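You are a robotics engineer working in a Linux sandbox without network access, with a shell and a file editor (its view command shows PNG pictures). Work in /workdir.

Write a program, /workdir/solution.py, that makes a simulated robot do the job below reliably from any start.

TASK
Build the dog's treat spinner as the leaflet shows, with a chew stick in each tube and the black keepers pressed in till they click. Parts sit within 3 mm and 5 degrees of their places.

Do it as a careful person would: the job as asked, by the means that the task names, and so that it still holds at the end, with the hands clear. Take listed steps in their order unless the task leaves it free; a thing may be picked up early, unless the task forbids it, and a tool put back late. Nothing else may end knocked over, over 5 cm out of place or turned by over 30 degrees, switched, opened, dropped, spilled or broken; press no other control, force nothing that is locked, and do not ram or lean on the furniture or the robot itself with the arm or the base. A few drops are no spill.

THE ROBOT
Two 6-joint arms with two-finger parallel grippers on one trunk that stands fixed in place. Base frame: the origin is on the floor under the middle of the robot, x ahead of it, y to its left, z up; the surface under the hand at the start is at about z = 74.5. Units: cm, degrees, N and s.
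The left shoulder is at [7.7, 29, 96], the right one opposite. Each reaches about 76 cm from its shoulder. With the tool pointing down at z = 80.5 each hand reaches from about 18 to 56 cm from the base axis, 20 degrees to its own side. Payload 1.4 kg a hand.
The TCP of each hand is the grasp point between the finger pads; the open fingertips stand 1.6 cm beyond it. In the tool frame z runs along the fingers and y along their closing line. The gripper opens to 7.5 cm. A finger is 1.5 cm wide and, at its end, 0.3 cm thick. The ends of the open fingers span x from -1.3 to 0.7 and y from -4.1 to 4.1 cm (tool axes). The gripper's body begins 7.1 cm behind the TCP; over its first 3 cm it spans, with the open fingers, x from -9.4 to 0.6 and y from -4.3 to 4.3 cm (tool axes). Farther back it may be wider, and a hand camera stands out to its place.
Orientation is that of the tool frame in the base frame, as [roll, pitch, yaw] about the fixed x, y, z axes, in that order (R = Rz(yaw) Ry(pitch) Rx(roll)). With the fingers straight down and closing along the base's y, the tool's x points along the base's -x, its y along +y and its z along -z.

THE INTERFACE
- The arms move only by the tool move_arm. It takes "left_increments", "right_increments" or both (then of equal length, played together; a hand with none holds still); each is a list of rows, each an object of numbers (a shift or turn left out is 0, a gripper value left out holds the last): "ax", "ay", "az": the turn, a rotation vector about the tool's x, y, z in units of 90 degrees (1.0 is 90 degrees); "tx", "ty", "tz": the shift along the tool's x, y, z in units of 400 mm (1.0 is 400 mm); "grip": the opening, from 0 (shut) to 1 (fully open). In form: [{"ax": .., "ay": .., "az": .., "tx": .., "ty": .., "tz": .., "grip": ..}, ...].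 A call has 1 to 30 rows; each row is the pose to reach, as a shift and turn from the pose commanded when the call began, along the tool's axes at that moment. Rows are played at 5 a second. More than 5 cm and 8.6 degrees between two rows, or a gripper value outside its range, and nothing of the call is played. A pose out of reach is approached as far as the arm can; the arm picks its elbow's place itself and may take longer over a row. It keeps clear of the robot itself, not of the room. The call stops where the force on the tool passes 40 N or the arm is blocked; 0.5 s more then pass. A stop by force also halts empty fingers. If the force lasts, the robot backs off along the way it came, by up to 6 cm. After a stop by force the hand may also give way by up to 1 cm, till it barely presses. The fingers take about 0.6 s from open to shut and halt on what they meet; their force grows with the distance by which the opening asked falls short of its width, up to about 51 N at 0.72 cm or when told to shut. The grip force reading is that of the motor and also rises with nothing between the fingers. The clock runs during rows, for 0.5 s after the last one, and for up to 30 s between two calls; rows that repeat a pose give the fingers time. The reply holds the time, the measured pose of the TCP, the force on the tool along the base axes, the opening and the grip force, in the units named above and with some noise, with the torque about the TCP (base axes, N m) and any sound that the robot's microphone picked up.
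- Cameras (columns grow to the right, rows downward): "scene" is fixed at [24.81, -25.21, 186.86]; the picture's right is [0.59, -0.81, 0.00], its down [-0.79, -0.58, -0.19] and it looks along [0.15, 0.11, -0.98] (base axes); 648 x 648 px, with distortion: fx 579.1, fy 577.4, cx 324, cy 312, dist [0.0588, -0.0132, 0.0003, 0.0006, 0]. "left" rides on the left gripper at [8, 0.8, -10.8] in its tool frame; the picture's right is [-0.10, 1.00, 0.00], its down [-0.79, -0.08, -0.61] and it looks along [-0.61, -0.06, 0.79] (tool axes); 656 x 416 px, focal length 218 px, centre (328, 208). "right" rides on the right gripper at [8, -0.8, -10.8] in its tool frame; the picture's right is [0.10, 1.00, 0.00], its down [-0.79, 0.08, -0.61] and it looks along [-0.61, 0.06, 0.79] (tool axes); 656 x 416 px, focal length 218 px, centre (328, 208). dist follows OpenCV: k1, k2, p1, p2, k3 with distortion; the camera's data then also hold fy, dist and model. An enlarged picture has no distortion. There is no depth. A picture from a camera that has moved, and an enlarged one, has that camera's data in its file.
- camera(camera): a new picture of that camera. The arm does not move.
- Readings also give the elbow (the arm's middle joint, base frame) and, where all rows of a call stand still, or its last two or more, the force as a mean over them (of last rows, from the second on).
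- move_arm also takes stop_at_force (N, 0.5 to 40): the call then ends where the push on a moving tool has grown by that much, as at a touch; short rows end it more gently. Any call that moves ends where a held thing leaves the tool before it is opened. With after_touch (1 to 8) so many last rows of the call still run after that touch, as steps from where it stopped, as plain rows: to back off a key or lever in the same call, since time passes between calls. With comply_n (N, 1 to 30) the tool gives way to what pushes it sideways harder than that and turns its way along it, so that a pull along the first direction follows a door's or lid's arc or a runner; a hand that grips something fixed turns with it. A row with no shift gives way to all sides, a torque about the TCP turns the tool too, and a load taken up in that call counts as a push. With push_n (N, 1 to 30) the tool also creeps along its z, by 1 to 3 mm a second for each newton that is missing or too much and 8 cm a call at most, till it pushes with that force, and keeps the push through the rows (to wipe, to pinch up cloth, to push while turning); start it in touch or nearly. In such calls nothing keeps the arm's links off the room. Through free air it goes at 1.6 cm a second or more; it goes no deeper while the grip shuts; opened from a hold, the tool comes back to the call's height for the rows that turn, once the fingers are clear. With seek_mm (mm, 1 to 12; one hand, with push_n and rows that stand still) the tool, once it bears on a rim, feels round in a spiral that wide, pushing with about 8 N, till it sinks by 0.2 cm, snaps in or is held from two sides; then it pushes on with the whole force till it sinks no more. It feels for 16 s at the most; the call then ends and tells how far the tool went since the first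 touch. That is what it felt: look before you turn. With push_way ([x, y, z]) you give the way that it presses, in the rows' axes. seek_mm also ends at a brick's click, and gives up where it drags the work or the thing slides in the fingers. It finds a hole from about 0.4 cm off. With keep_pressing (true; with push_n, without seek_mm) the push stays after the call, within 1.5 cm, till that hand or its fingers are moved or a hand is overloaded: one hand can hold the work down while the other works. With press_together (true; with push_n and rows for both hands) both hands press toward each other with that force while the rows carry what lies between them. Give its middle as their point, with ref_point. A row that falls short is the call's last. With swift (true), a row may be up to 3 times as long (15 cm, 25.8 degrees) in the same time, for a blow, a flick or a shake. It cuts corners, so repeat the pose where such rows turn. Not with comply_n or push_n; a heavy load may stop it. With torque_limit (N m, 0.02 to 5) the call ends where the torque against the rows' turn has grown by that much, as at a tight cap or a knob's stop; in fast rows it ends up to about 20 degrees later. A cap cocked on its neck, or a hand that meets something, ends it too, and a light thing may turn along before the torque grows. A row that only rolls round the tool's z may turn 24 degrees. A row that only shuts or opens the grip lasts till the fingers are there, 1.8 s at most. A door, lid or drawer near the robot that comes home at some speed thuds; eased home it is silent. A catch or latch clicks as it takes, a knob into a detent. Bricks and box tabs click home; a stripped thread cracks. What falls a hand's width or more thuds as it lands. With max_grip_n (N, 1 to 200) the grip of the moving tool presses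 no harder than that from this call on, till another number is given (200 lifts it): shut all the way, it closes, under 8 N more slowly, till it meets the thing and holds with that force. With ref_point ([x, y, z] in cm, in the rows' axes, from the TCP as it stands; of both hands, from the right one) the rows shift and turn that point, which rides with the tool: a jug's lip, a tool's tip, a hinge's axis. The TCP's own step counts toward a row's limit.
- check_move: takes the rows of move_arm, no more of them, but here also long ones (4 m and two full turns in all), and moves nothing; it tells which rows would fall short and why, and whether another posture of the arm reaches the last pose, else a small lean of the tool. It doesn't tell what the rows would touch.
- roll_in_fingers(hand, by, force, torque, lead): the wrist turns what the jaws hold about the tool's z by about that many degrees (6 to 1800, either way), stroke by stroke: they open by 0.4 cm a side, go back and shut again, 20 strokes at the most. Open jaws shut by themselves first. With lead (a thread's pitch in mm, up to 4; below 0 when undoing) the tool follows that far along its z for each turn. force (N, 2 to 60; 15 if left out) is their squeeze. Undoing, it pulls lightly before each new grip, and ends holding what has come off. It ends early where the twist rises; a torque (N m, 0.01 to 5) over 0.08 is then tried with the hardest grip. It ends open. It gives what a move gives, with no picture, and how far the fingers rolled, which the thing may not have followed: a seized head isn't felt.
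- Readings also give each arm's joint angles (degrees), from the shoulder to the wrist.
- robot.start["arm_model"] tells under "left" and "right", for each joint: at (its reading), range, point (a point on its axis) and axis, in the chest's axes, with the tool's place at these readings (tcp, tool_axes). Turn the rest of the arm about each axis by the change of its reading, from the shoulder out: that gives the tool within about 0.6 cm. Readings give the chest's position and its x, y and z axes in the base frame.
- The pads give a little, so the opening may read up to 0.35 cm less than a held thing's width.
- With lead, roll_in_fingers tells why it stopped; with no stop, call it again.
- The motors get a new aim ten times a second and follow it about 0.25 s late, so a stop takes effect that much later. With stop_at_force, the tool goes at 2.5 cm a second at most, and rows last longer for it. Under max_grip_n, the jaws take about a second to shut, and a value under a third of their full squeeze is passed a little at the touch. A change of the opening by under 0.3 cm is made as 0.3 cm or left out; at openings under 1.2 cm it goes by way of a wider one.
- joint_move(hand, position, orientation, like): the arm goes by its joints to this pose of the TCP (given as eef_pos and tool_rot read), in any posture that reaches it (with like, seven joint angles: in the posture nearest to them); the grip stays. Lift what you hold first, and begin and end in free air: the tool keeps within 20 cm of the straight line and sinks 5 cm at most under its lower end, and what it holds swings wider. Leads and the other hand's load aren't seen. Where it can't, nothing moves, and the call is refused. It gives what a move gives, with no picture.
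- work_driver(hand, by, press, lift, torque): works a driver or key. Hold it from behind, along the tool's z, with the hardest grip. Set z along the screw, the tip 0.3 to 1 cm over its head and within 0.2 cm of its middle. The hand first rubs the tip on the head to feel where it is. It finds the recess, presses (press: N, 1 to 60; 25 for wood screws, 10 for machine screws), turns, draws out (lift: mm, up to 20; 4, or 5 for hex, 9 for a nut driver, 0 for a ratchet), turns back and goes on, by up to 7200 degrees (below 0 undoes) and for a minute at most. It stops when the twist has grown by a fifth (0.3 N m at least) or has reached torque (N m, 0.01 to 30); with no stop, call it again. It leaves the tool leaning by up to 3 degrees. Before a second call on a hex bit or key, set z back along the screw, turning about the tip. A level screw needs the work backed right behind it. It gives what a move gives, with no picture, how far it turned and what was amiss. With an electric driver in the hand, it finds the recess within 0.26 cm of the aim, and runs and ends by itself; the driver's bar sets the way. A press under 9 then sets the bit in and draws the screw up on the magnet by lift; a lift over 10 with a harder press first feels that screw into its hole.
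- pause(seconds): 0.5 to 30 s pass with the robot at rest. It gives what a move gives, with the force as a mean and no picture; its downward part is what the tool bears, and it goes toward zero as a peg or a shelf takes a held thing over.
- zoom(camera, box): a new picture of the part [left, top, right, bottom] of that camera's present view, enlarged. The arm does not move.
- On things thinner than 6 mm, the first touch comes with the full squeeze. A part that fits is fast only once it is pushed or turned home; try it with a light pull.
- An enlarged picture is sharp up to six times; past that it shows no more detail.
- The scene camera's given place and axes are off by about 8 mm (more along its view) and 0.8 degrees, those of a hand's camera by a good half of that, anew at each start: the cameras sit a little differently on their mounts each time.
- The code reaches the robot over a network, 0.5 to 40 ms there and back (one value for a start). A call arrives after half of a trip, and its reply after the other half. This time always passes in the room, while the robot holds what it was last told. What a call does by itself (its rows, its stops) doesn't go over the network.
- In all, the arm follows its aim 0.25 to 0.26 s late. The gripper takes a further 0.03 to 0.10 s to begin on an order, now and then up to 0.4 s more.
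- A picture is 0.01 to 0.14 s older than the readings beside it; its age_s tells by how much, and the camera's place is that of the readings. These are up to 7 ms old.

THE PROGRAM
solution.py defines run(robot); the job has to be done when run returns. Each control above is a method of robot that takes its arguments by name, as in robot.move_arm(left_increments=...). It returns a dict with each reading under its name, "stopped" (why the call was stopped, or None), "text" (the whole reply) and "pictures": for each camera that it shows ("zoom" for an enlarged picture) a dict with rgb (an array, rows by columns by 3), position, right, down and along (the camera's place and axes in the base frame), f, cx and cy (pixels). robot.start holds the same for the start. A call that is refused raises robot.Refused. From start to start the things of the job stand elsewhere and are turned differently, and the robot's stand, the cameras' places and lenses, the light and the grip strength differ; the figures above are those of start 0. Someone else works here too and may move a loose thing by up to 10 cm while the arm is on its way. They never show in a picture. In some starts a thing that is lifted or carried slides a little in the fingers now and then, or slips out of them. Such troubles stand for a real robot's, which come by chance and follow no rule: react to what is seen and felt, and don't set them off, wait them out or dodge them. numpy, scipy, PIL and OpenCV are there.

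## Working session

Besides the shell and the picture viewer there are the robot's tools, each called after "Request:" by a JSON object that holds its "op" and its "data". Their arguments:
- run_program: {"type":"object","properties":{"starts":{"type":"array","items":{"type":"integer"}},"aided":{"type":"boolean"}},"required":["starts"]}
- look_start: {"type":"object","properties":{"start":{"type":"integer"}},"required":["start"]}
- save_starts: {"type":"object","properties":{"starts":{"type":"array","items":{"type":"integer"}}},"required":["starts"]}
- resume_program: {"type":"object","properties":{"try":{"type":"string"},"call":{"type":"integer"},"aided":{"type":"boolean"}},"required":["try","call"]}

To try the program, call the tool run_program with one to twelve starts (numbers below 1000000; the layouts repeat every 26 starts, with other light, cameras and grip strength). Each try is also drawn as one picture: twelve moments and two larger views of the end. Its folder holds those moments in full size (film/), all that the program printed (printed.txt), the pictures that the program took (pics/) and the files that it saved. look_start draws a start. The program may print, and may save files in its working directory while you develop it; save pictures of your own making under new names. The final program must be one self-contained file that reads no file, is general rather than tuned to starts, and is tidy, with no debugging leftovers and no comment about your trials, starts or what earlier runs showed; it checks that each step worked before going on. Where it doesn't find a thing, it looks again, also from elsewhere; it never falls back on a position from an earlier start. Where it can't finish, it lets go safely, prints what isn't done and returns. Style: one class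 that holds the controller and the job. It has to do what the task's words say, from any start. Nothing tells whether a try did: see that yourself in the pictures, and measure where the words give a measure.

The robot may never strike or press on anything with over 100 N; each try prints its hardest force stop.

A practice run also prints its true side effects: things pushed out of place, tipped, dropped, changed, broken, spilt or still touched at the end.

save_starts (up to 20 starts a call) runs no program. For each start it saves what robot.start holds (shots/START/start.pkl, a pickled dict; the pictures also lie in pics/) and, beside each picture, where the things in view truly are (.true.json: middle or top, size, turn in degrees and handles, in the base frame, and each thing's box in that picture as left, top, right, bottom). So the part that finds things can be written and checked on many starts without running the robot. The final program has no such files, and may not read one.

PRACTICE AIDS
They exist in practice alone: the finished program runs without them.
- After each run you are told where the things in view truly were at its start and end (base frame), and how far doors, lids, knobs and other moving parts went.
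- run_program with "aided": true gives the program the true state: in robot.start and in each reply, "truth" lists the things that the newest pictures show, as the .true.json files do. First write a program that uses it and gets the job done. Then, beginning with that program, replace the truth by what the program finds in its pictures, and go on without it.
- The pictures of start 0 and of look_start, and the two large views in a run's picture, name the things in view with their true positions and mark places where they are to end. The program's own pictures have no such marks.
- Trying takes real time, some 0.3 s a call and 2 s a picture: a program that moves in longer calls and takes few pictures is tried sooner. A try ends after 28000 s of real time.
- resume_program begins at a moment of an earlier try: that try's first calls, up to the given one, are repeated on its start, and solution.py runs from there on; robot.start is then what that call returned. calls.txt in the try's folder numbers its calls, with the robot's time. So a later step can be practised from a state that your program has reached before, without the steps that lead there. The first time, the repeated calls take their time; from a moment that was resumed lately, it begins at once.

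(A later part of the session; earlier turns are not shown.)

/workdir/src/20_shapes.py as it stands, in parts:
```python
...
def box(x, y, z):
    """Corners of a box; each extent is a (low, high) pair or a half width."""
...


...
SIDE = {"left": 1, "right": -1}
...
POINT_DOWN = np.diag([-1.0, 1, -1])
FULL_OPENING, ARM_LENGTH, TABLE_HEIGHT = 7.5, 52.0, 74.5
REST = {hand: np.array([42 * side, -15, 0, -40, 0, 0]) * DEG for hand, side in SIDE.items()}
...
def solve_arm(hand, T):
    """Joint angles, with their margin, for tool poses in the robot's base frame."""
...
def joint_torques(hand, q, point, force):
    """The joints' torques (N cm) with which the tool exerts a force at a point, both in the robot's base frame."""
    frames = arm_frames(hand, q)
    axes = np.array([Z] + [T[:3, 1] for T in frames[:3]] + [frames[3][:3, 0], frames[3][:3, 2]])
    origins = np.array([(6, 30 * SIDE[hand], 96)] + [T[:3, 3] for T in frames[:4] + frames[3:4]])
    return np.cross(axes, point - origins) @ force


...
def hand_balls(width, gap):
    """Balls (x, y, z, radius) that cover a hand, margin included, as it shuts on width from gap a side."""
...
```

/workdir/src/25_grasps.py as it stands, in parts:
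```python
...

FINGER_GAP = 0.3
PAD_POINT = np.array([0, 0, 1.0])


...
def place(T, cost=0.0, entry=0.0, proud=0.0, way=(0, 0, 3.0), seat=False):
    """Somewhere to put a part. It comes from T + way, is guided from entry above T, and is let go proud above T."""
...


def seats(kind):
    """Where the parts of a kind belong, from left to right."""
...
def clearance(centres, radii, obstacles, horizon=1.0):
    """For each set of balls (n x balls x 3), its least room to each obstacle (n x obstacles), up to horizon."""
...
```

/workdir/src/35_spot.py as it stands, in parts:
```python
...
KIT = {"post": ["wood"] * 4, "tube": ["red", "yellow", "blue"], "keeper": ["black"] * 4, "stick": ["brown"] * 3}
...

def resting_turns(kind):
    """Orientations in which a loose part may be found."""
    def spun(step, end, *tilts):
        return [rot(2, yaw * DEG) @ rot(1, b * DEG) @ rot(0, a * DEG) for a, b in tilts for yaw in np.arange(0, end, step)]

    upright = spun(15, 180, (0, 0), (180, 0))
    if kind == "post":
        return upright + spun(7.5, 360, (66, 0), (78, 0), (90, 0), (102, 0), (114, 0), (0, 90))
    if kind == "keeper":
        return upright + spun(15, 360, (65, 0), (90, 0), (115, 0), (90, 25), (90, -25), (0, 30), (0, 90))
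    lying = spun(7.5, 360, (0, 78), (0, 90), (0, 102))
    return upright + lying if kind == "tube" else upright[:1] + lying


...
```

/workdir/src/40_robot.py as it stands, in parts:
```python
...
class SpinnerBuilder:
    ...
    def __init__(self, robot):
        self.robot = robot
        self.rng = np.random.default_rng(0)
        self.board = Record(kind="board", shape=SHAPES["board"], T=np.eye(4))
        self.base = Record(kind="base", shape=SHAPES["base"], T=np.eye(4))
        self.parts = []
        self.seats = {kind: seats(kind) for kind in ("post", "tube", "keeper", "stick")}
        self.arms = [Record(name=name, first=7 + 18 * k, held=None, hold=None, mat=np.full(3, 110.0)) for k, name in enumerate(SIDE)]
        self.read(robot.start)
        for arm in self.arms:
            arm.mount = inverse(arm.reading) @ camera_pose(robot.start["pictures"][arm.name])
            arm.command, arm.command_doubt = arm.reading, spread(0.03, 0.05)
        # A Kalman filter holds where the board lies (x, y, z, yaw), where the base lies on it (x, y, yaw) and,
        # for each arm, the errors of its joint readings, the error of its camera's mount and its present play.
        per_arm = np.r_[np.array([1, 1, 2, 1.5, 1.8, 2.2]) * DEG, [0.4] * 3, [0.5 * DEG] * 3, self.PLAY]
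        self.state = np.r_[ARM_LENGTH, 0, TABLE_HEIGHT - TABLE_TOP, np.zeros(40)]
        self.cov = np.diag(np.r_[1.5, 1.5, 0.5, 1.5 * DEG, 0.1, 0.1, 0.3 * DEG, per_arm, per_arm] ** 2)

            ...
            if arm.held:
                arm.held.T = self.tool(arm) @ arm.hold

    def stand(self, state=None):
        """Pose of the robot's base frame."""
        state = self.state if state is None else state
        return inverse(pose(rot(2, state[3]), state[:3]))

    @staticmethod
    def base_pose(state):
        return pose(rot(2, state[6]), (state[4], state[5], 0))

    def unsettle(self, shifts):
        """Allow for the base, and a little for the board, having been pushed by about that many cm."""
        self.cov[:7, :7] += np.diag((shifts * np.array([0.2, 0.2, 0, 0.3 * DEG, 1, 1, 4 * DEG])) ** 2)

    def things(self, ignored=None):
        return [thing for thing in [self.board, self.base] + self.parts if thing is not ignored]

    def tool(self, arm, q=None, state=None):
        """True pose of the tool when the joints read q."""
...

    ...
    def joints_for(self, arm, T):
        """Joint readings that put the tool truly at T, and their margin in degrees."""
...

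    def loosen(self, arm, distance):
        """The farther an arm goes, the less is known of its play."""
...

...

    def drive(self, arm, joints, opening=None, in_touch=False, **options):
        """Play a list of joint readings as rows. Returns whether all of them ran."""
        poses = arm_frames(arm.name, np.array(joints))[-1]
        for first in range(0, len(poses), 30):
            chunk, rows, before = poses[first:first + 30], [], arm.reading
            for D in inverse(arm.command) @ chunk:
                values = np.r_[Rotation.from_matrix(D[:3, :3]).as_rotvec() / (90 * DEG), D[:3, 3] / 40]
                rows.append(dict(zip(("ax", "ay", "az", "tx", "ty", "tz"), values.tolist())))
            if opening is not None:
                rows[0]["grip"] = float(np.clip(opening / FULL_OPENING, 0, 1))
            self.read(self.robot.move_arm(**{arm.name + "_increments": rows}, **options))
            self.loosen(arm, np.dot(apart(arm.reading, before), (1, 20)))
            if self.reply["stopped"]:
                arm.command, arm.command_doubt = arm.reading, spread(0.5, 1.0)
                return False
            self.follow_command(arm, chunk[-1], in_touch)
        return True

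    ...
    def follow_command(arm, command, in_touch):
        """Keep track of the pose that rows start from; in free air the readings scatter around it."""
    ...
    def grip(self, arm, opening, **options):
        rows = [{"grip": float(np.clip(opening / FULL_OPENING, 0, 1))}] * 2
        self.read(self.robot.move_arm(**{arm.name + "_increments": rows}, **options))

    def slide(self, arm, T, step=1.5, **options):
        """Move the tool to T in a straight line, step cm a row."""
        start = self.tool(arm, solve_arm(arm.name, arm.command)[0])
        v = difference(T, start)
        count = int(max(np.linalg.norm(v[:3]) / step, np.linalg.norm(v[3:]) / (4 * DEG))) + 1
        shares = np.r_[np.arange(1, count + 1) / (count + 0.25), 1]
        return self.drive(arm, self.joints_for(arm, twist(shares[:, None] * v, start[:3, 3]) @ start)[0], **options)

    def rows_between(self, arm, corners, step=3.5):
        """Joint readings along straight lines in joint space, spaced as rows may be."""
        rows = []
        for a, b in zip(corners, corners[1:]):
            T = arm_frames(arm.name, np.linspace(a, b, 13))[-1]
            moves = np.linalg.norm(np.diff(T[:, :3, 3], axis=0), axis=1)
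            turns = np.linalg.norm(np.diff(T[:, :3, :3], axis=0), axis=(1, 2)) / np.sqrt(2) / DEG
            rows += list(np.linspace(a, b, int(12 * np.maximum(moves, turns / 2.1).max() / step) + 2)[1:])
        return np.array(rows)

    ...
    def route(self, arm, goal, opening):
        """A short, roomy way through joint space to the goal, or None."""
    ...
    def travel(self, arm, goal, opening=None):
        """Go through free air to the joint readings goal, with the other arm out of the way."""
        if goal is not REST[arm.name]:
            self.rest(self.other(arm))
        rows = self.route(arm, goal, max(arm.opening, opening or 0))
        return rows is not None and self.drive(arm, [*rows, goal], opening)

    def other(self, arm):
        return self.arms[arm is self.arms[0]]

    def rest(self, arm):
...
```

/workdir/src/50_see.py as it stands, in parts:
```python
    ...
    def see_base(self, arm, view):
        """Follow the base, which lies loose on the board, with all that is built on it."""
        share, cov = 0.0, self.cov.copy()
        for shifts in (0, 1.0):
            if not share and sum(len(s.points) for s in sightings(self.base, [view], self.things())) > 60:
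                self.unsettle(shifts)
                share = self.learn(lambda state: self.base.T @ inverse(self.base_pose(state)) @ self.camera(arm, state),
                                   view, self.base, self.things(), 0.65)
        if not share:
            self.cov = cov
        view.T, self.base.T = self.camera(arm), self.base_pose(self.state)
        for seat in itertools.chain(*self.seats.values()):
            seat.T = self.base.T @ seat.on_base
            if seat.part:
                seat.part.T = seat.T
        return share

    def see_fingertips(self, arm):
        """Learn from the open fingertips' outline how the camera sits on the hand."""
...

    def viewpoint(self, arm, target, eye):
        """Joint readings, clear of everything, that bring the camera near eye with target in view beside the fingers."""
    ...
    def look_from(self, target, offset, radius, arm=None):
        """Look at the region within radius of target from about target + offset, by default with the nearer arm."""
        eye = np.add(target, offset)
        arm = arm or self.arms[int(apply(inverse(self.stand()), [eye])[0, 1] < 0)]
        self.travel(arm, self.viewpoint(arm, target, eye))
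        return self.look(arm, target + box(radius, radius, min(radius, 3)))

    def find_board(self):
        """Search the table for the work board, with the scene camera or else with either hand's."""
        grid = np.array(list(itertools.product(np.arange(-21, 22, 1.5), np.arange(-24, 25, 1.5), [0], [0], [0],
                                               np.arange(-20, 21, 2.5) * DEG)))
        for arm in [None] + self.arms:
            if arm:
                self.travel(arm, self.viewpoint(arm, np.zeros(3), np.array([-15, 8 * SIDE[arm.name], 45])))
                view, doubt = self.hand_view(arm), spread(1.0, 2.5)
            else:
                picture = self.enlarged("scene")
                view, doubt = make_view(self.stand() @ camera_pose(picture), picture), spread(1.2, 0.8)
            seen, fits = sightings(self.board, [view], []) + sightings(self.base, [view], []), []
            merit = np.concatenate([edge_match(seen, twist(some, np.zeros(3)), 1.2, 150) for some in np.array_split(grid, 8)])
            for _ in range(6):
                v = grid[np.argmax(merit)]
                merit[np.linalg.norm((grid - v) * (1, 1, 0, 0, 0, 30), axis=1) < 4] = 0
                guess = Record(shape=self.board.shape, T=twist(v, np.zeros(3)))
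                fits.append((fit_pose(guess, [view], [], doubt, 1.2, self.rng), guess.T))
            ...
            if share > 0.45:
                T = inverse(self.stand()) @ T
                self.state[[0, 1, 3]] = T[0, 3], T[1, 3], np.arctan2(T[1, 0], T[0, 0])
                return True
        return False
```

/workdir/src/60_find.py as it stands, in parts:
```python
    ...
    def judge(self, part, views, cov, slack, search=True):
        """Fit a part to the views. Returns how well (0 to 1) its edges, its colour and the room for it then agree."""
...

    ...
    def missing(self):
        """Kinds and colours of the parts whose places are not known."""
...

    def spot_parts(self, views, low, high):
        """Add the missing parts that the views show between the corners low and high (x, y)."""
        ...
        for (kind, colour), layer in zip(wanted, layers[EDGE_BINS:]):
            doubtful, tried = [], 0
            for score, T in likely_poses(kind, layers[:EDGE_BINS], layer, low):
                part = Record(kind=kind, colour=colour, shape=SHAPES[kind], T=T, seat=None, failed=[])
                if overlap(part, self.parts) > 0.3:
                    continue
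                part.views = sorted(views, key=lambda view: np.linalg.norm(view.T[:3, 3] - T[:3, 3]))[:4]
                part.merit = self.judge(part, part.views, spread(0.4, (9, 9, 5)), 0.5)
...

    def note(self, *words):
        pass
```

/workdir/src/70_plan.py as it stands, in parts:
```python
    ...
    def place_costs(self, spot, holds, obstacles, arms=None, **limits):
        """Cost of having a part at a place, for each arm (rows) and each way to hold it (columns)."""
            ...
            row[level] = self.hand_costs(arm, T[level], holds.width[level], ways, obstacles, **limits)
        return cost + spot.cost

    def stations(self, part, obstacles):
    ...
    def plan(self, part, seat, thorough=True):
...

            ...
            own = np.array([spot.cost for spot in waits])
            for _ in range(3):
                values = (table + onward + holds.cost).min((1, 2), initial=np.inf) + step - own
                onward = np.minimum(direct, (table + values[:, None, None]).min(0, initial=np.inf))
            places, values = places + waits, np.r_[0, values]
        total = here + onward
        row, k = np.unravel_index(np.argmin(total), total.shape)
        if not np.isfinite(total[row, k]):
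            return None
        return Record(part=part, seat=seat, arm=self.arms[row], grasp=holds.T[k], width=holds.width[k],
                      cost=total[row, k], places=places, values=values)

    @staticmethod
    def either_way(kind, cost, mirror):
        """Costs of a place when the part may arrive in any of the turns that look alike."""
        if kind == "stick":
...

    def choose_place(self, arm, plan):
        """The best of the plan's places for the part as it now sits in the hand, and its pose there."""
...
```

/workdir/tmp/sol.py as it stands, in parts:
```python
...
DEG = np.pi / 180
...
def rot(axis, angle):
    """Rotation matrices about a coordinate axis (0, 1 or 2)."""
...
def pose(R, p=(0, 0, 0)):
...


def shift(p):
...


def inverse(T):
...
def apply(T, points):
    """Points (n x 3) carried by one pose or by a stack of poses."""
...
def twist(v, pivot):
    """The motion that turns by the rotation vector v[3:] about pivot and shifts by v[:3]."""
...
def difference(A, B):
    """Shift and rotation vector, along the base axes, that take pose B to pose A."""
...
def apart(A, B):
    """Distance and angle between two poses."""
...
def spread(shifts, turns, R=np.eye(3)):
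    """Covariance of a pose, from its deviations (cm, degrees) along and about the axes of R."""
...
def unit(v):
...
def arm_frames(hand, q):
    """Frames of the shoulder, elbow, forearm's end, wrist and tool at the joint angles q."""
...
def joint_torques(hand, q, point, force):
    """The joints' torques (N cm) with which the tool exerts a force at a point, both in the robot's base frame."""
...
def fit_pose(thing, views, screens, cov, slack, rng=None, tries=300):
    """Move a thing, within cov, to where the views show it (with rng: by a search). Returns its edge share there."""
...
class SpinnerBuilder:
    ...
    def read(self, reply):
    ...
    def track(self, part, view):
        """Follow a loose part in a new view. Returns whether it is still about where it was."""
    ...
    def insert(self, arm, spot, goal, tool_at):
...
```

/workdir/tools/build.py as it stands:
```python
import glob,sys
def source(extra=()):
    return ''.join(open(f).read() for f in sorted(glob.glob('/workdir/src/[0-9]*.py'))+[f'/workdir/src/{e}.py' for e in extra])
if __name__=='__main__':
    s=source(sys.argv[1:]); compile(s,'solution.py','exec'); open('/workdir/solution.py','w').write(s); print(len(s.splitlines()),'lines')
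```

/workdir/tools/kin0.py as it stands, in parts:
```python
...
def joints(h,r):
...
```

```bash
cd /workdir && cat > tmp/k.py <<'E'
import sys; sys.path.insert(0,'tools')
from core import *
np.set_printoptions(precision=2,suppress=True,linewidth=200)
for r in ('013_start0','013_start1'):
    D=pickle.load(open(f'runs/{r}/rec.pkl','rb'))
    dq=[];tau=[];JJ=[];hid=[];FF=[]
    for name,qc,q,F,M,h,o,ja in D:
        fr=arm_frames(name,q); axes=np.array([Z]+[T[:3,1] for T in fr[:3]]+[fr[3][:3,0],fr[3][:3,2]])
        Jv=joint_torques(name,q,fr[-1][:3,3],np.eye(3))
        t=Jv@F+axes@np.array(M)*100
        dq.append((q-qc)/DEG); tau.append(t); JJ.append(np.c_[Jv,axes].T); hid.append(h); FF.append(np.r_[o,F])
    dq=np.array(dq);tau=np.array(tau);JJ=np.array(JJ);hid=np.array(hid)
    print(r,len(D))
    for j in range(6):
        A=np.c_[tau[:,j]]; c=np.linalg.lstsq(A,dq[:,j],rcond=None)[0]
        print(j,'K Nm/rad %.1f resid %.2f range %.2f %.2f'%(1/c[0]/100/DEG,(dq[:,j]-A@c).std(),dq[:,j].min(),dq[:,j].max()))
    w=np.array([1,1,1,20,20,20])
    A=(JJ*tau[:,None,:]*w[:,None]).reshape(-1,6); y=(hid*w).ravel(); c=np.linalg.lstsq(A,y,rcond=None)[0]
    print('hidden K',1/c/100,(y-A@c).std(),y.std())
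    if r.endswith('0'): print(np.c_[FF,dq,hid*[1,1,1,57,57,57]][:27])
E
python3 tmp/k.py; tail -3 runs/013_start0/log.txt | cut -c1-200
```

```text
013_start0 72
0 K Nm/rad 395.1 resid 0.08 range -0.54 0.42
1 K Nm/rad 386.5 resid 0.24 range -1.73 0.37
2 K Nm/rad 330.9 resid 0.34 range -1.90 0.46
3 K Nm/rad 20.1 resid 1.32 range -4.71 3.84
4 K Nm/rad 16.2 resid 0.47 range -3.21 2.71
5 K Nm/rad 17.8 resid 0.31 range -0.68 1.05
hidden K [  456.27  1025.37 -1257.85   797.58   346.87    82.22] 0.11345642863870149 0.15481897062830746
[[ 0.    0.    0.6   0.4   0.    1.   -0.1  -0.42  0.42 -0.09  0.1   0.24  0.36  0.26 -0.28  0.9  -0.41  0.52]
 [ 0.    0.   -0.5  -2.5   2.    2.7  -0.01 -0.27  0.01 -0.6   0.69 -0.05  0.03 -0.02  0.09  0.07 -0.21  0.01]
 [ 0.    0.   -1.2  -2.6   2.    4.3  -0.05 -0.54  0.02 -1.79  1.33 -0.12 -0.05 -0.17  0.14  0.15 -0.74 -0.13]
 [ 0.    0.   -2.   -3.6   1.1   9.4  -0.08 -0.69 -0.75 -1.73  1.91 -0.25 -0.08 -0.25  0.24  0.12 -0.98 -0.2 ]
 [ 0.4   0.   -2.   -3.9   1.1   8.2  -0.17 -1.17  0.35 -2.78  1.8  -0.35 -0.07 -0.23  0.25  0.15 -0.65 -0.17]
 [ 0.    0.4  -2.    0.5  -2.    7.3  -0.17 -0.6  -0.31 -3.86  1.71 -0.38 -0.06 -0.21  0.18  0.21 -0.68 -0.15]
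 [ 0.    0.   -2.7  -3.4   1.5  12.2  -0.03 -1.32 -0.02 -3.5   2.26 -0.65 -0.04 -0.23  0.27  0.19 -1.04 -0.05]
 [ 0.    0.   -1.    3.2  -1.9   2.6   0.06 -0.45  0.46 -3.49  0.83 -0.61 -0.01 -0.1  -0.07  0.27 -0.78 -0.05]
 [ 0.    0.    0.6   0.3   0.2  -0.6  -0.05  0.3   0.04 -0.38  0.23 -0.14  0.06  0.1  -0.21  0.36 -0.11  0.16]
 [ 0.    0.    0.6   0.5  -0.1   0.2  -0.05 -0.38  0.29  0.23  0.05  0.07  0.02 -0.02 -0.2   0.51 -0.13 -0.07]
 [ 0.    0.   -0.5   0.3  -0.8   3.1   0.09 -0.22 -0.1  -0.43 -0.78 -0.04  0.06  0.13  0.05 -0.06  0.1   0.11]
 [ 0.    0.   -1.2  -2.9   2.4   5.2   0.08 -0.65 -0.01 -1.29 -0.99  0.28  0.14  0.13  0.13 -0.14  0.01  0.08]
 [ 0.    0.   -2.   -2.6   3.1   9.7   0.   -0.92 -0.2  -2.42 -1.28  0.48  0.21  0.14  0.23 -0.35 -0.11  0.14]
 [ 0.4   0.   -2.   -3.    2.    8.4  -0.   -0.92 -0.12 -2.63 -1.52  0.66  0.1   0.03  0.22 -0.31  0.02  0.09]
 [ 0.    0.4  -2.    1.1  -2.    6.6   0.01 -0.59 -0.1  -4.42 -1.53  0.81 -0.08  1.28  0.13 -0.27 -0.21  0.01]
 [ 0.    0.   -2.7  -3.7   3.2  11.7   0.17 -1.23 -0.14 -3.68 -1.83  0.6   0.21  0.08  0.27 -0.35 -0.12  0.02]
 [ 0.    0.   -1.    3.4  -1.6   2.2   0.08 -0.42  0.45 -3.43 -0.98  0.78  0.13  0.1  -0.05 -0.12  0.02  0.1 ]
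 [ 0.    0.    0.6   0.8  -0.6  -0.1   0.07  0.09  0.36 -0.37 -0.49  0.49  0.09  0.2  -0.18  0.19  0.11  0.15]
 [ 0.    0.    0.6   0.    0.3   0.7  -0.06 -0.34  0.1   0.29 -0.07  0.05  0.03 -0.03 -0.07  0.08  0.   -0.06]
 [ 0.    0.   -0.5  -1.5   0.5   2.3   0.01 -0.41  0.06 -0.41 -0.13 -0.06 -0.05 -0.08  0.03 -0.03 -0.02 -0.14]
 [ 0.    0.   -1.2  -2.5   2.3   5.9  -0.02 -0.72 -0.06 -1.18 -0.18  0.15  0.01 -0.04  0.11 -0.04 -0.12 -0.01]
 [ 0.    0.   -2.   -1.2   1.1   8.4  -0.01 -0.71 -0.64 -2.29 -0.26  0.52  0.05 -0.09  0.2  -0.25 -0.26 -0.04]
 [ 0.4   0.   -2.   -3.8   0.8   8.    0.03 -0.6  -0.6  -2.82 -0.69  0.62 -0.02 -0.16  0.2  -0.26 -0.25 -0.16]
 [ 0.    0.4  -2.    1.9  -2.7   4.6   0.02 -0.22 -0.54 -4.71 -0.77  0.75 -0.04 -0.2   0.09 -0.13 -0.26 -0.14]
 [ 0.    0.   -2.7  -0.9   2.1   9.    0.08 -0.85 -0.69 -3.92 -0.88  0.86  0.21  0.05  0.23 -0.19 -0.33  0.09]
 [ 0.    0.   -1.    1.3  -1.9   1.2  -0.03 -0.09 -0.13 -3.08 -0.47  1.04  0.17  0.14 -0.06 -0.08 -0.03  0.13]
 [ 0.    0.    0.6   0.3   0.2  -1.8  -0.01  0.29  0.   -0.17 -0.29  0.41  0.08  0.18 -0.19  0.15  0.14  0.09]]
013_start1 72
0 K Nm/rad 459.3 resid 0.10 range -0.37 0.43
1 K Nm/rad 352.0 resid 0.28 range -1.59 0.44
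2 K Nm/rad 483.8 resid 0.43 range -1.31 1.30
3 K Nm/rad 19.0 resid 1.07 range -4.46 1.70
4 K Nm/rad 14.5 resid 0.71 range -5.10 5.06
5 K Nm/rad 16.1 resid 0.27 range -1.04 0.97
hidden K [  862.92  1132.65 10453.15  2225.44   187.37    42.4 ] 0.11647884841133198 0.16216347295853023
185 (0.823943661971831, 0.9379286694101509) [-0.02 -0.15 -0.08 -0.27  0.13  0.01] [ 0.02 -0.01  0.  ]
186   drive r 4 t253 [ 2.74 -0.27  7.57] err [-0.03 -0.08 -0.07 -0.35  0.05  0.19] F [ 1.6  1.2 -1. ] 
187   grip 7.5 7.5 0.1 F [ 0.4 -0.1 -0.2] 
```

```bash
cd /workdir && cat > tmp/k.py <<'E'
import sys; sys.path.insert(0,'tools')
from core import *
from scipy.optimize import least_squares
np.set_printoptions(precision=2,suppress=True,linewidth=200)
for r in ('013_start0','013_start1'):
    D=pickle.load(open(f'runs/{r}/rec.pkl','rb'))
    dq=[];tf=[];tm=[];Jt=[];FF=[];MM=[];O=[]
    for name,qc,q,F,M,h,o,ja in D:
        fr=arm_frames(name,q); axes=np.array([Z]+[T[:3,1] for T in fr[:3]]+[fr[3][:3,0],fr[3][:3,2]])
        Jv=joint_torques(name,q,fr[-1][:3,3],np.eye(3))
        dq.append((q-qc)/DEG); tf.append(Jv@F); tm.append(axes@np.array(M)*100); Jt.append(joint_torques(name,q,apply(fr[-1],[(0,0,1.6)])[0],np.eye(3))); FF.append(F); MM.append(M); O.append(o)
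    dq,tf,tm,Jt,FF,MM,O=map(np.array,(dq,tf,tm,Jt,FF,MM,O))
    for j in range(6):
        A=np.c_[tf[:,j],tm[:,j]]; c=np.linalg.lstsq(A,dq[:,j],rcond=None)[0]
        print(j,1/c/100/DEG,(dq[:,j]-A@c).std())
    print('M rms',MM.std(0))
    # latent force at the tip: dq = J F / K + friction, reading = F + noise
    def res(lk):
        K=np.exp(lk)*100*DEG; out=[]; sg=np.array([.1,.3,.3,.3,.2,.25]); 
        for d,J,F in zip(dq,Jt,FF):
            A=np.vstack([J/K[:,None]/sg[:,None],np.eye(3)/np.array([2.5,2,1.2])[:,None]]); y=np.r_[d/sg,F/np.array([2.5,2,1.2])]
            f=np.linalg.lstsq(A,y,rcond=None)[0]; out.append(y-A@f)
        return np.ravel(out)
    s=least_squares(res,np.log([400,400,400,18,18,18.])); print('K',np.exp(s.x),s.fun.reshape(-1,9).std(0))
E
python3 tmp/k.py
```

```text
0 [ 382.8  -127.44] 0.08285331690757711
1 [379.21  73.  ] 0.24186433354650144
2 [378.21 -22.26] 0.3117594324464944
3 [24.09  3.09] 1.0843567043460076
4 [16.26 17.58] 0.4717020527488635
5 [17.74 21.27] 0.3057478740197691
M rms [0.08 0.06 0.03]
K [479.29 372.84 299.38  10.05  12.79   9.44] [0.83 0.75 1.14 0.19 0.19 0.67 0.58 0.53 0.3 ]
0 [457.42 121.67] 0.09595967508018775
1 [ 353.45 -308.2 ] 0.276983970779831
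2 [497.98 -36.3 ] 0.4272449313644124
3 [19.62  8.29] 1.0486676705447293
4 [14.06  9.08] 0.6885792020020534
5 [16.51 31.18] 0.26483943789554876
M rms [0.06 0.07 0.03]
K [571.08 340.32 525.38  12.28  12.17  12.47] [0.85 0.83 1.51 0.17 0.17 0.67 0.53 0.65 0.45]
```

```bash
cd /workdir && grep -E " (in|rests|PLAN) " runs/009_start0/log.txt | cut -c1-150 | tail -40; python3 - <<'E'
import sys; sys.path.insert(0,'tools')
from core import *
r=open('runs/009_start0/calls.txt').read().splitlines(); print(r[:3], r[-2:])
E
ls runs/009_start0
```

```text
33 PLAN post 3 right 4.0 1.8 [ 3.41 16.29  6.17] z [ 0.86  0.12 -0.5 ] x [-0.49 -0.07 -0.87] [[0. 0. 0.]]
67 in [ 0.23 -0.04  0.06  0.27 -0.47 -0.17]
72 rests [ 0.09 -0.05  0.01 -0.17 -0.45 -1.27]
72 PLAN post 2 left 5.8 4.0 [ 0.75 28.92  0.79] z [ 0.02 -0.18 -0.98] x [-0.07 -0.98  0.17] [[0.  0.4 5.4]]
106 in [-0.11 -0.17  1.44  0.2  -1.12 -1.74]
111 rests [ 0.02  0.08  0.09  0.49 -0.45 -0.63]
111 PLAN post 1 left 8.6 4.0 [-16.39  27.5    1.44] z [ 0.46 -0.01 -0.89] x [-0.89 -0.01 -0.46] [[0.  0.4 0. ]]
141 in [-0.09 -0.02  0.22 -0.    0.29  0.06]
146 rests [-0.15 -0.02  0.07  0.32 -0.34  0.31]
146 PLAN post 1 left 4.2 4.0 [-5.65  7.48  3.17] z [ 0.56  0.33 -0.76] x [0.66 0.38 0.65] [[0.  0.4 0. ]]
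179 in [ 0.22 -0.21  1.59  0.75  0.24 -0.44]
184 rests [ 0.03  0.07  0.01 -0.28  0.1  -0.63]
184 PLAN post 0 left 4.9 4.0 [ 3.05 39.9   0.87] z [ 0.61 -0.48 -0.64] x [-0.5   0.39 -0.77] [[0.  0.4 0. ]]
205 in [ 0.01 -0.18  1.49 -2.02  0.69 -0.01]
210 rests [ 0.05 -0.15  1.74 -3.    0.5   0.02]
210 PLAN tube 2 right 4.3 3.8 [  1.99 -31.41   4.89] z [ 0.34 -0.37 -0.86] x [-0.59  0.63 -0.5 ] [[0. 0. 3.]]
245 in [ 0.02  0.25  0.19  1.05 -0.11 -0.05]
250 rests [ 0.01 -0.15 -0.02 -1.63  0.3   0.26]
250 PLAN tube 1 right 4.3 3.8 [  2.98 -22.72   4.94] z [ 0.39  0.31 -0.86] x [-0.68 -0.54 -0.5 ] [[0. 0. 3.]]
283 in [-0.02  0.12  0.18  1.2   0.33  0.13]
288 rests [ 0.01 -0.01  0.16  1.34 -0.03 -2.04]
288 PLAN tube 0 right 9.0 3.8 [ -6.03 -47.31   1.1 ] z [ 0.44  0.23 -0.87] x [0.07 0.95 0.3 ] [[0. 0. 3.]]
311 in [-0.11 -0.05  0.22 -0.15  0.2   0.13]
316 rests [-0.22  0.01  0.08 -0.77 -0.65 -1.27]
316 PLAN tube 0 right 4.5 3.8 [  3.28 -27.99   4.83] z [ 0.65 -0.02 -0.76] x [-0.76  0.01 -0.65] [[0. 0. 4.]]
345 in [ 0.01  0.3   0.11  0.01 -0.15  0.04]
350 rests [ 0.02  0.38  0.15  0.02 -0.22  0.09]
350 PLAN keeper 3 right 5.3 4.0 [-15.11  12.79   0.92] z [ 0.14 -0.22 -0.96] x [ 0.54 -0.8   0.26] [[ 0.   -0.25  0.5 ]]
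372 in [ 0.07  0.24  0.17  0.71  0.27 -0.11]
377 rests [ 0.01  0.17  0.19  0.68  0.18 -0.44]
377 PLAN keeper 2 left 9.5 4.0 [ 6.62 19.21  1.78] z [ 0.2  -0.58 -0.79] x [-0.32  0.73 -0.61] [[0.   0.25 0.5 ]]
412 in [ 0.13 -0.05  0.21 -0.03 -0.15 -0.09]
417 rests [ 0.13 -0.   -0.09  0.11  0.2  -0.34]
417 PLAN keeper 2 right 5.1 4.0 [-14.37   8.     0.81] z [ 0.49 -0.29 -0.82] x [ 0.71 -0.41  0.57] [[0.  0.5 0.8]]
454 in [ 0.08  0.15  0.26 -0.07 -0.02  0.04]
459 rests [ 0.03 -0.09  0.2   1.29  0.05  1.99]
  File "solution.py", line 1375, in run
    plan = min([p for p in plans if p], key=lambda p: p.cost); T = plan.part.T @ plan.grasp
['1 3.6 s move_arm', '2 6.7 s move_arm', '3 6.7 s zoom'] ['458 482.8 s zoom', '459 482.8 s zoom']
calls.txt
film
film.png
log.txt
pics
printed.txt
solution.py
survey.pkl
```

```bash
cd /workdir && python3 - <<'E'
p='src/40_robot.py'; s=open(p).read()
a=s.index("    def drive(self"); b=s.index("    @staticmethod\n    def follow_command")
s=s[:a]+'''    def send(self, arm, rows, **options):
        """One call of move_arm. Raises InterruptedError if it is stopped or the held part is gone."""
        before = arm.reading
        self.read(self.robot.move_arm(**{arm.name + "_increments": rows}, **options))
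        self.loosen(arm, np.dot(apart(arm.reading, before), (1, 20)))
        self.clicks += "click" in self.reply["text"]
        if self.reply["stopped"]:
            arm.command, arm.command_doubt = arm.reading, spread(0.5, 1.0)
            raise InterruptedError(self.reply["stopped"])

    def drive(self, arm, joints, opening=None, in_touch=False, **options):
        """Play a list of joint readings as rows."""
        poses = arm_frames(arm.name, np.array(joints))[-1]
        for first in range(0, len(poses), 30):
            chunk, rows = poses[first:first + 30], []
            for D in inverse(arm.command) @ chunk:
                values = np.r_[Rotation.from_matrix(D[:3, :3]).as_rotvec() / (90 * DEG), D[:3, 3] / 40]
                rows.append(dict(zip(("ax", "ay", "az", "tx", "ty", "tz"), values.tolist())))
            if opening is not None:
                rows[0]["grip"] = float(np.clip(opening / FULL_OPENING, 0, 1))
            self.send(arm, rows, **options)
            self.follow_command(arm, chunk[-1], in_touch)
            if arm.held and arm.opening < EMPTY_OPENING:
                raise InterruptedError(f"the {arm.held.kind} has slipped out")

'''+s[b:]
s=s.replace('''        rows = [{"grip": float(np.clip(opening / FULL_OPENING, 0, 1))}] * 2
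        self.read(self.robot.move_arm(**{arm.name + "_increments": rows}, **options))
''','''        self.send(arm, [{"grip": float(np.clip(opening / FULL_OPENING, 0, 1))}] * 2, **options)
''')
s=s.replace("        return self.drive(arm, self.joints_for(arm, twist(shares","        self.drive(arm, self.joints_for(arm, twist(shares")
s=s.replace('''    def rows_between(self''','''    def bear(self, arm, T, point, newtons):
        """Aim the tool at T, and so far past it that it bears straight down on a point (in its own frame).

        The joints give way unevenly, so an aim straight below would also push sideways.
        Returns by how many cm the point gives way to one newton.
        """
        q = self.joints_for(arm, T)[0]
        torques = joint_torques(arm.name, q + self.state[arm.first:arm.first + 6], point, -Z)
        corners = [solve_arm(arm.name, arm.command)[0], q + newtons * torques / JOINT_STIFFNESS]
        self.drive(arm, self.rows_between(arm, corners, 0.5), in_touch=True)
        return torques @ (torques / JOINT_STIFFNESS)

    def rows_between(self''')
a=s.index("        rows = self.route(arm, goal"); b=s.index("    def other(self")
s=s[:a]+'''        for _ in range(3):
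            rows = self.route(arm, goal, max(arm.opening, opening or 0))
            if rows is not None:
                return self.drive(arm, [*rows, goal], opening)
            self.rise(arm, 5)
        raise InterruptedError("there is no clear way")

    def rise(self, arm, height):
        """Lift the tool along the faces of its fingers, as far as it can go up to height."""
        T = self.tool(arm)
        steps = shift(np.linspace(0, height, 6)[:, None] * unit(Z - T[2, 1] * T[:3, 1])) @ T
        self.slide(arm, steps[np.cumprod(self.joints_for(arm, steps[1:])[1] > -2).sum()])

'''+s[b:]
s=s.replace("        self.parts = []\n","        self.parts = []\n        self.clicks = 0\n")
s=s.replace("        self.arms = [Record(name=name, first=7 + 18 * k, held=None, hold=None, mat=np.full(3, 110.0)) for k, name in enumerate(SIDE)]","        self.arms = [Record(name=name, first=7 + 18 * k, held=None, mat=np.full(3, 110.0)) for k, name in enumerate(SIDE)]")
open(p,'w').write(s)

p='src/20_shapes.py'; s=open(p).read()
s=s.replace('''"""The joints' torques (N cm) with which the tool exerts a force at a point, both in the robot's base frame."""''','''"""The joints' torques (N cm) with which the tool exerts a force at a point given in its own frame."""''')
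s=s.replace("np.cross(axes, point - origins) @ force","np.cross(axes, apply(frames[-1], [point]) - origins) @ force")
s=s.replace("FULL_OPENING, ARM_LENGTH, TABLE_HEIGHT = 7.5, 52.0, 74.5","JOINT_STIFFNESS = 100 * np.array([400, 400, 400, 11.5, 11.5, 11.5])\nFULL_OPENING, EMPTY_OPENING, ARM_LENGTH, TABLE_HEIGHT = 7.5, 0.3, 52.0, 74.5")
open(p,'w').write(s)

p='src/25_grasps.py'; s=open(p).read()
s=s.replace("PAD_POINT = np.array([0, 0, 1.0])","PAD_POINT, FINGERTIP = 1.0 * Z, 1.5 * Z")
open(p,'w').write(s)

p='src/50_see.py'; s=open(p).read()
s=s.replace("seat.part.T = seat.T\n","seat.part.T = self.base.T @ seat.part.on_base\n")
s=s.replace('''                self.state[[0, 1, 3]] = T[0, 3], T[1, 3], np.arctan2(T[1, 0], T[0, 0])
''','''                if np.dot(apart(T, inverse(self.stand())), (1, 30)) > tolerance:
                    self.state[[0, 1, 3]] = T[0, 3], T[1, 3], np.arctan2(T[1, 0], T[0, 0])
                    self.cov[:4, :4] += np.diag([1.5, 1.5, 0, 1.5 * DEG]) ** 2
''').replace("def find_board(self):","def find_board(self, tolerance):")
open(p,'w').write(s)
p='src/40_robot.py'; s=open(p).read()
s=s.replace("np.r_[1.5, 1.5, 0.5, 1.5 * DEG, 0.1,","np.r_[0, 0, 0.5, 0, 0.1,"); open(p,'w').write(s)

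p='src/60_find.py'; s=open(p).read()
s=s.replace("T=T, seat=None, failed=[])","T=T, seat=None, done=False, failed=[])").replace("doubtful, tried = [], 0","doubtful = []")
s=s.replace('''    def note(self''','''    def track(self, part, views):
        """Follow a part in new views. Returns whether it is still about where it was."""
        start = part.T
        for cov, slack, search in ((spread((0.2, 0.2, 0.1), (1, 1, 3)), 0.25, False), (spread(0.7, 10), 0.7, True)):
            part.T = start
            merit = self.judge(part, views, cov, slack, search)
            self.note("track", part.kind, round(merit, 2), difference(part.T, start) * [1, 1, 1, 57, 57, 57])
            if merit > 0.55:
                part.on_base = inverse(self.base.T) @ part.T
                return True
        part.T = start
        return False

    def lose(self, part):
        print(f"The {part.kind} is not where it was.")
        self.parts = [other for other in self.parts if other is not part]
        self.last_seen.append(part.T[:3, 3] * (1, 1, 0) + Z)
        if part.seat:
            part.seat.part = None

    def take_stock(self, views, low, high):
        """Find anew the loose parts between the corners low and high (x, y)."""
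        for part in [part for part in self.parts if not part.seat and (part.T[:2, 3].clip(low, high) == part.T[:2, 3]).all()]:
            if not self.track(part, nearest_views(views, part.T)):
                self.lose(part)
        self.spot_parts(views, low, high)

    def search_around(self, middle):
        """Look from three sides at the place where a part was last seen."""
        views = [self.look_from(middle, offset, 15) for offset in ((-9, 0, 36), (4, 9, 36), (4, -9, 36))]
        self.take_stock(views, middle[:2] - 13, middle[:2] + 13)

    def survey(self, x=-4.0):
        """Look at the whole length of the table, along a line at x."""
        views = []
        for k, y in enumerate(range(48, -49, -12)):
            views.append(self.look_from(np.array([x, y, 1]), (6 * (-1) ** k, 0, 38), 15))
            if abs(y) == 24:
                self.see_fingertips(self.arms[y < 0])
        self.take_stock(views, (x - 17, -60), (x + 22, 58))

    def note(self''')
s=s.replace("sorted(views, key=lambda view: np.linalg.norm(view.T[:3, 3] - T[:3, 3]))[:4]","nearest_views(views, T)")
open(p,'w').write(s)
p='src/35_spot.py'; s=open(p).read()
s=s.replace('''def resting_turns''','''def nearest_views(views, T):
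    return sorted(views, key=lambda view: np.linalg.norm(view.T[:3, 3] - T[:3, 3]))[:4]


def resting_turns'''); open(p,'w').write(s)
p='src/40_robot.py'; s=open(p).read()
s=s.replace("        self.parts = []\n","        self.parts, self.last_seen = [], []\n"); open(p,'w').write(s)
p='src/50_see.py'; s=open(p).read()
s=s.replace("self.travel(arm, self.viewpoint(arm, target, eye))","self.travel(arm, self.viewpoint(arm, target, eye), None if arm.held else FULL_OPENING)"); open(p,'w').write(s)

p='src/70_plan.py'; s=open(p).read()
s=s.replace('''        return cost + spot.cost
''','''        return cost + spot.cost + spot.seat * 4 * (1 - (T[:, 2, :3] @ (0.61, 0, -0.79)) / 0.6).clip(0)
''')
open(p,'w').write(s)
E
cat > src/80_act.py <<'E'

    # ------------------------------------------------------------ handling parts

    def around(self, part, T=None, margin=1.5):
        return apply(part.T if T is None else T, box(*(np.abs(part.shape.corners).max(0) + margin)))

    def see_hold(self, arm, *focuses):
        """Look at how the held part sits in the fingers. Returns whether it could be made out."""
        part = arm.held
        view = self.look(arm, self.around(part), *focuses)
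        T, best, least = self.tool(arm), None, 0.4
        for shifts, turns, rng in (((0.15, 0.05, 0.15), (1, 3, 1), None), ((0.8, 0.1, 0.8), (3, 15, 3), self.rng)):
            part.T = T @ arm.hold
            share = fit_pose(part, [view], self.things(), spread(shifts, turns, T[:3, :3]), 2 * shifts[0], rng)
            self.note("hold", np.array(view.fit), round(share, 2), difference(inverse(T) @ part.T, arm.hold) * [1, 1, 1, 57, 57, 57])
            if share > least:
                best, least = inverse(T) @ part.T, share
            if share > 0.65:
                break
        if best is not None:
            arm.hold = best
        part.T = T @ arm.hold
        return best is not None

    def roomy_opening(self, T, width, part):
        """How far the fingers may open around a part at the tool pose T."""
        obstacles = self.obstacles(part)
        for gap in (1.0, 0.7, 0.45):
            balls = hand_balls(round(float(width), 1), gap + 0.15)
            if clearance(apply(T[None], balls[:, :3]), balls[:, 3], obstacles).min() > 0:
                return width + 2 * gap
        return width + 2 * FINGER_GAP

    def pick(self, plan):
        """Grasp the plan's part and lift it, if it is still where it was and comes to sit well in the fingers."""
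        arm, part, planned = plan.arm, plan.part, plan.part.T @ plan.grasp
        above = shift(3.5 * unit(Z - planned[2, 1] * planned[:3, 1]))
        part.failed.append((arm, planned))
        self.travel(arm, self.joints_for(arm, above @ planned)[0], min(plan.width + 2, FULL_OPENING))
        if not self.track(part, [self.look(arm, self.around(part))]):
            return self.lose(part)
        T = part.T @ plan.grasp
        if np.dot(apart(T, planned), (1, 5)) > 1.2:
            return
        self.slide(arm, above @ T, opening=self.roomy_opening(T, plan.width, part))
        self.slide(arm, T, stop_at_force=25)
        self.grip(arm, 0, max_grip_n=self.GRIP_FORCE[part.kind])
        if abs(arm.opening + 0.15 - plan.width) < 0.45:
            arm.held, arm.hold, arm.plan, arm.origin = part, inverse(plan.grasp), plan, T
            self.slide(arm, above @ T)
            if self.see_hold(arm):
                part.failed.pop()
                return
            self.slide(arm, T, in_touch=True)
        self.let_go(arm, part, max(plan.width, arm.opening))

    def let_go(self, arm, part, width):
        """Open the fingers and lift them off a part. Returns a view of it from there."""
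        arm.held, T = None, self.tool(arm)
        self.grip(arm, self.roomy_opening(T, width, part))
        self.rise(arm, 3.5)
        view = self.look(arm, self.around(part))
        if not part.seat and not self.track(part, [view]):
            self.lose(part)
        return view

    def put(self, arm):
        """Bring the held part to the best of its plan's places, or else back, and let go there."""
        part, plan = arm.held, arm.plan
        spot, turn = self.choose_place(arm)
        if spot is None:
            part.failed.append((arm, arm.origin))
            self.travel(arm, self.joints_for(arm, shift(3.5 * Z) @ arm.origin)[0])
            self.slide(arm, shift(0.2 * Z) @ arm.origin, 0.5, in_touch=True)
            return self.let_go(arm, part, plan.width)
        self.note("put", spot.seat, spot.T[:3, 3], spot.T[:3, 2], "tool z", (spot.T @ turn @ inverse(arm.hold))[:3, 2])

        def tool_at(offset):
            return shift(offset) @ spot.T @ turn @ inverse(arm.hold)

        self.travel(arm, self.joints_for(arm, tool_at(spot.way))[0])
        self.see_hold(arm)
        if self.joints_for(arm, tool_at([spot.way * Z, spot.proud * Z]))[1].min() < -1:
            return
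        if spot.way[0]:
            self.slide(arm, tool_at(spot.way * Z))
        clicks = self.clicks
        if not self.insert(arm, spot, tool_at):
            spot.cost += 3
            return self.slide(arm, tool_at(spot.way * Z), 0.5)
        if spot.seat:
            if part.kind == "keeper":
                part.clicked = self.clicks > clicks or self.press(arm, arm.hold[:3, 3])
                self.see_hold(arm)
            self.note("in", difference(part.T, spot.T @ turn) * [1, 1, 1, 57, 57, 57])
            part.seat, spot.part, part.on_base = spot, part, spot.on_base @ turn
        self.let_go(arm, part, plan.width)

    def insert(self, arm, spot, tool_at):
        """Lower the held part into a place, trying beside the aim if it lands on a rim. Returns whether it is in."""
        for x, y in ((0, 0), (0, 0), (0, 1), (0, -1), (1, 0), (-1, 0), (1, 1), (-1, -1), (1, -1), (-1, 1)):
            aside, ready = 0.2 * np.array([x, y * (arm.held.kind != "keeper"), 0]), (max(spot.entry, spot.proud) + 0.5) * Z
            self.slide(arm, tool_at(aside + ready), 0.5)
            self.see_hold(arm)
            self.slide(arm, tool_at(aside + ready - 0.2 * Z))
            if self.sink(arm, spot, tool_at, aside):
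                return True
            self.rise(arm, spot.entry + 0.8 - (arm.held.T - spot.T)[2, 3])
        return False

    def sink(self, arm, spot, tool_at, aside):
        """Go down step by step, bearing on whatever resists and following it sideways. Returns whether it is down."""
        part = arm.held
        foot = apply(arm.hold, [FOOT[part.kind] * Z * bool(spot.entry)])
        aim, newtons = max(spot.entry - 0.5, spot.proud), 0.0
        for _ in range(25):
            if newtons:
                give = self.bear(arm, tool_at(aside + aim * Z), foot[0], newtons)
            else:
                give = self.bear(arm, tool_at(aside + aim * Z), foot[0], 0)
            off = (apply(self.tool(arm), foot) - apply(tool_at(0 * Z), foot))[0]
            self.note("sink", round(aim, 2), round(newtons, 1), off, arm.force)
            if off[2] < spot.proud + 0.12 or newtons > (3 if off[2] < spot.proud + 0.4 else 8):
                break
            newtons = max(newtons + (off[2] - aim - 0.12) / give, 0)
            aside = off * (1, 1, 0) if newtons > 1 else aside
            aim = max(off[2] - max(0.5, spot.entry / 6), spot.proud - 0.25)
        if newtons:
            self.ease(arm)
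        return off[2] < spot.proud + 0.45

    def ease(self, arm):
        """Stop pushing, and allow for what the push may have moved."""
        self.drive(arm, self.rows_between(arm, [solve_arm(arm.name, arm.command)[0], arm.q], 1.0), in_touch=True)
        self.unsettle(0.1)

    def press(self, arm, point):
        """Bear down ever harder on a point (in the tool's frame). Returns whether something clicked."""
        clicks, start = self.clicks, self.tool(arm)
        for newtons in range(4, 41, 3):
            self.bear(arm, shift(apply(self.tool(arm) - start, [point])[0]) @ start, point, newtons)
            self.note("press", newtons, apply(self.tool(arm) - start, [point])[0], arm.force, self.clicks)
            if self.clicks > clicks or np.linalg.norm(arm.force) > 33:
                break
        self.ease(arm)
        return self.clicks > clicks
E
cat > src/90_job.py <<'E'

    # ------------------------------------------------------------ the job

    def inspect(self, part):
        """Look at a built part from the front. Returns whether it sits in its place."""
        views = [self.look_from(part.seat.T[:3, 3], (-15, 0, 17), 7)]
        ok = self.track(part, views)
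        self.note("INSPECT", part.kind, ok, np.array(views[0].fit), apply(inverse(part.seat.T), [part.T[:3, 3]]), part.T[:3, 2] * 57)
        return ok

    def next_plan(self, kind):
        """A plan for the next seat of a kind, working towards the side where such parts lie."""
        order = 1 if kind in ("tube", "stick") else -1
        for seat, colour in list(zip(self.seats[kind], KIT[kind]))[::order]:
            loose = [part for part in self.parts if (part.kind, part.colour) == (kind, colour) and not part.seat]
            plans = [] if seat.part else [plan for part in loose if (plan := self.plan(part, seat))]
            if plans:
                return min(plans, key=lambda plan: plan.cost)
        return None

    def step(self):
        """Do the next thing that the job needs. Returns False once there is nothing left to do."""
        holder = next((arm for arm in self.arms if arm.held), None)
        unchecked = next((part for part in self.parts if part.seat and not part.done), None)
        kind = next((kind for kind in KIT if not all(seat.part for seat in self.seats[kind])), None)
        if holder:
            self.put(holder)
        elif unchecked:
            unchecked.done = self.inspect(unchecked)
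            if not unchecked.done:
                self.lose(unchecked)
        elif self.missing() and self.last_seen:
            self.search_around(self.last_seen.pop())
        elif self.missing():
            self.surveys += 1
            if self.surveys > 2:
                return False
            self.survey()
        elif kind:
            self.last_seen.clear()
            plan = self.next_plan(kind)
            if not plan:
                return False
            T = plan.part.T @ plan.grasp
            self.note('PLAN', kind, plan.arm.name, round(plan.cost, 1), plan.width, plan.part.T[:3, 3], 'z', T[:3, 2], 'x', T[:3, 0], apply(plan.grasp, [PAD_POINT]))
            self.pick(plan)
        else:
            return False
        return True

    def recover(self):
        for arm in self.arms:
            if arm.held:
                self.read(self.robot.pause(seconds=1))
                if arm.opening < EMPTY_OPENING:
                    self.lose(arm.held)
                    arm.held = None

    def build(self):
        self.surveys = 0
        for arm in self.arms:
            self.drive(arm, self.rows_between(arm, [arm.q, REST[arm.name]]))
        self.find_board(0)
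        for _ in range(150):
            try:
                if not self.step():
                    break
            except InterruptedError as trouble:
                print("Interrupted:", trouble)
                self.note("TROUBLE", trouble)
                self.recover()
        for arm in self.arms:
            self.rest(arm)
E
python3 - <<'E'
p='/workdir/src/70_plan.py'; s=open(p).read()
a=s.index("    def choose_place")
s=s[:a]+'''    def choose_place(self, arm):
        """The best of the plan's places for the part as it now sits in the hand, and its turn there."""
        part, plan, obstacles = arm.held, arm.plan, self.obstacles(arm.held)
        turns = pose(rot(2, np.arange(0, 360, 7.5 if part.kind == "stick" else 180) * DEG))
        holds = Record(T=turns @ inverse(arm.hold), width=np.full(len(turns), plan.width))
        best, least = (None, None), 30
        for k in np.argsort(plan.values):
            if plan.values[k] >= least:
                break
            spot = plan.places[k]
            cost = self.place_costs(spot, holds, obstacles, [arm], least_margin=1.0, least_room=-0.25)[0]
            if cost.min() + plan.values[k] < least:
                best, least = (spot, turns[np.argmin(cost)]), cost.min() + plan.values[k]
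        return best
'''
open(p,'w').write(s)
p='/workdir/src/25_grasps.py'; s=open(p).read()
s=s.replace("FINGER_GAP = 0.3\n",'FINGER_GAP = 0.3\nFOOT = {"post": -6.2, "tube": 2.1, "keeper": -1.2, "stick": -4.8}\n'); open(p,'w').write(s)
E
cat > src/dev.py <<'E'
import pickle, time, traceback, builtins
np.set_printoptions(precision=2, suppress=True, linewidth=200, legacy='1.25')
OUT = open('log.txt', 'w', buffering=1); VIEWS = open('views.pkl', 'wb')
def print(*w): builtins.print('PRINT', *w, file=OUT); builtins.print(*w)
_mt = make_tile
def make_tile(picture, view):
    t = _mt(picture, view); t.picture = picture; return t
class Spy:
    def __init__(s, robot, b=None): s.r = robot; s.start = robot.start; s.Refused = robot.Refused; s.n = 0; s.truth = None
    def __getattr__(s, name):
        def f(**k):
            s.n += 1; r = getattr(s.r, name)(**k)
            if name == 'zoom': r['pictures']['zoom']['call'] = s.n
            if 'truth' in r and r['truth']: s.truth = r['truth']
            return r
        return f
class Dev(SpinnerBuilder):
    def note(self, *w): builtins.print(self.robot.n, *w, file=OUT)
    def extra(self):
        r = self.reply; return [l for l in r['text'].splitlines() if not l.startswith(('left', 'right', 'time', 'chest', 'stops so'))]
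    def drive(self, arm, joints, opening=None, in_touch=False, **o):
        super().drive(arm, joints, opening, in_touch, **o)
        self.note('  drive', arm.name[0], len(joints), 't%.0f' % self.reply['time'], self.tool(arm)[:3, 3], 'err', difference(arm.reading, arm_frames(arm.name, np.array(joints[-1]))[-1]) * [1, 1, 1, 57, 57, 57], 'F', arm.force)
    def send(self, arm, rows, **o):
        try: super().send(arm, rows, **o)
        finally:
            if self.extra(): self.note('EXTRA', *self.extra())
    def grip(self, arm, opening, **o):
        super().grip(arm, opening, **o); self.note('  grip', opening, arm.opening, self.reply[arm.name + '_grasp_force'], 'F', arm.force)
    def look(self, arm, *f):
        before = self.state.copy(), self.cov.copy()
        v = super().look(arm, *f)
        pickle.dump(dict(n=self.robot.n, arm=arm.name, q=arm.q, opening=arm.opening, before=before, state=self.state, T=v.T, blinds=v.blinds, mat=v.mat, fit=v.fit, truth=self.robot.truth,
                         pics=[{k: x for k, x in t.picture.items() if k != 'rgb'} for t in v.tiles], hold=arm.hold if arm.held else None,
                         parts=[(p.kind, p.colour, p.T, p.seat.on_base if p.seat else None, p is arm.held) for p in self.parts]), VIEWS); VIEWS.flush()
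        return v
def run(robot):
    b = Dev(Spy(robot))
    try: b.build()
    except BaseException: b.note('CRASH', traceback.format_exc())
    b.note('END cpu', time.process_time())
E
rm src/dev_full.py src/exp1.py; python3 tools/build.py dev
```

```text
1611 lines
```

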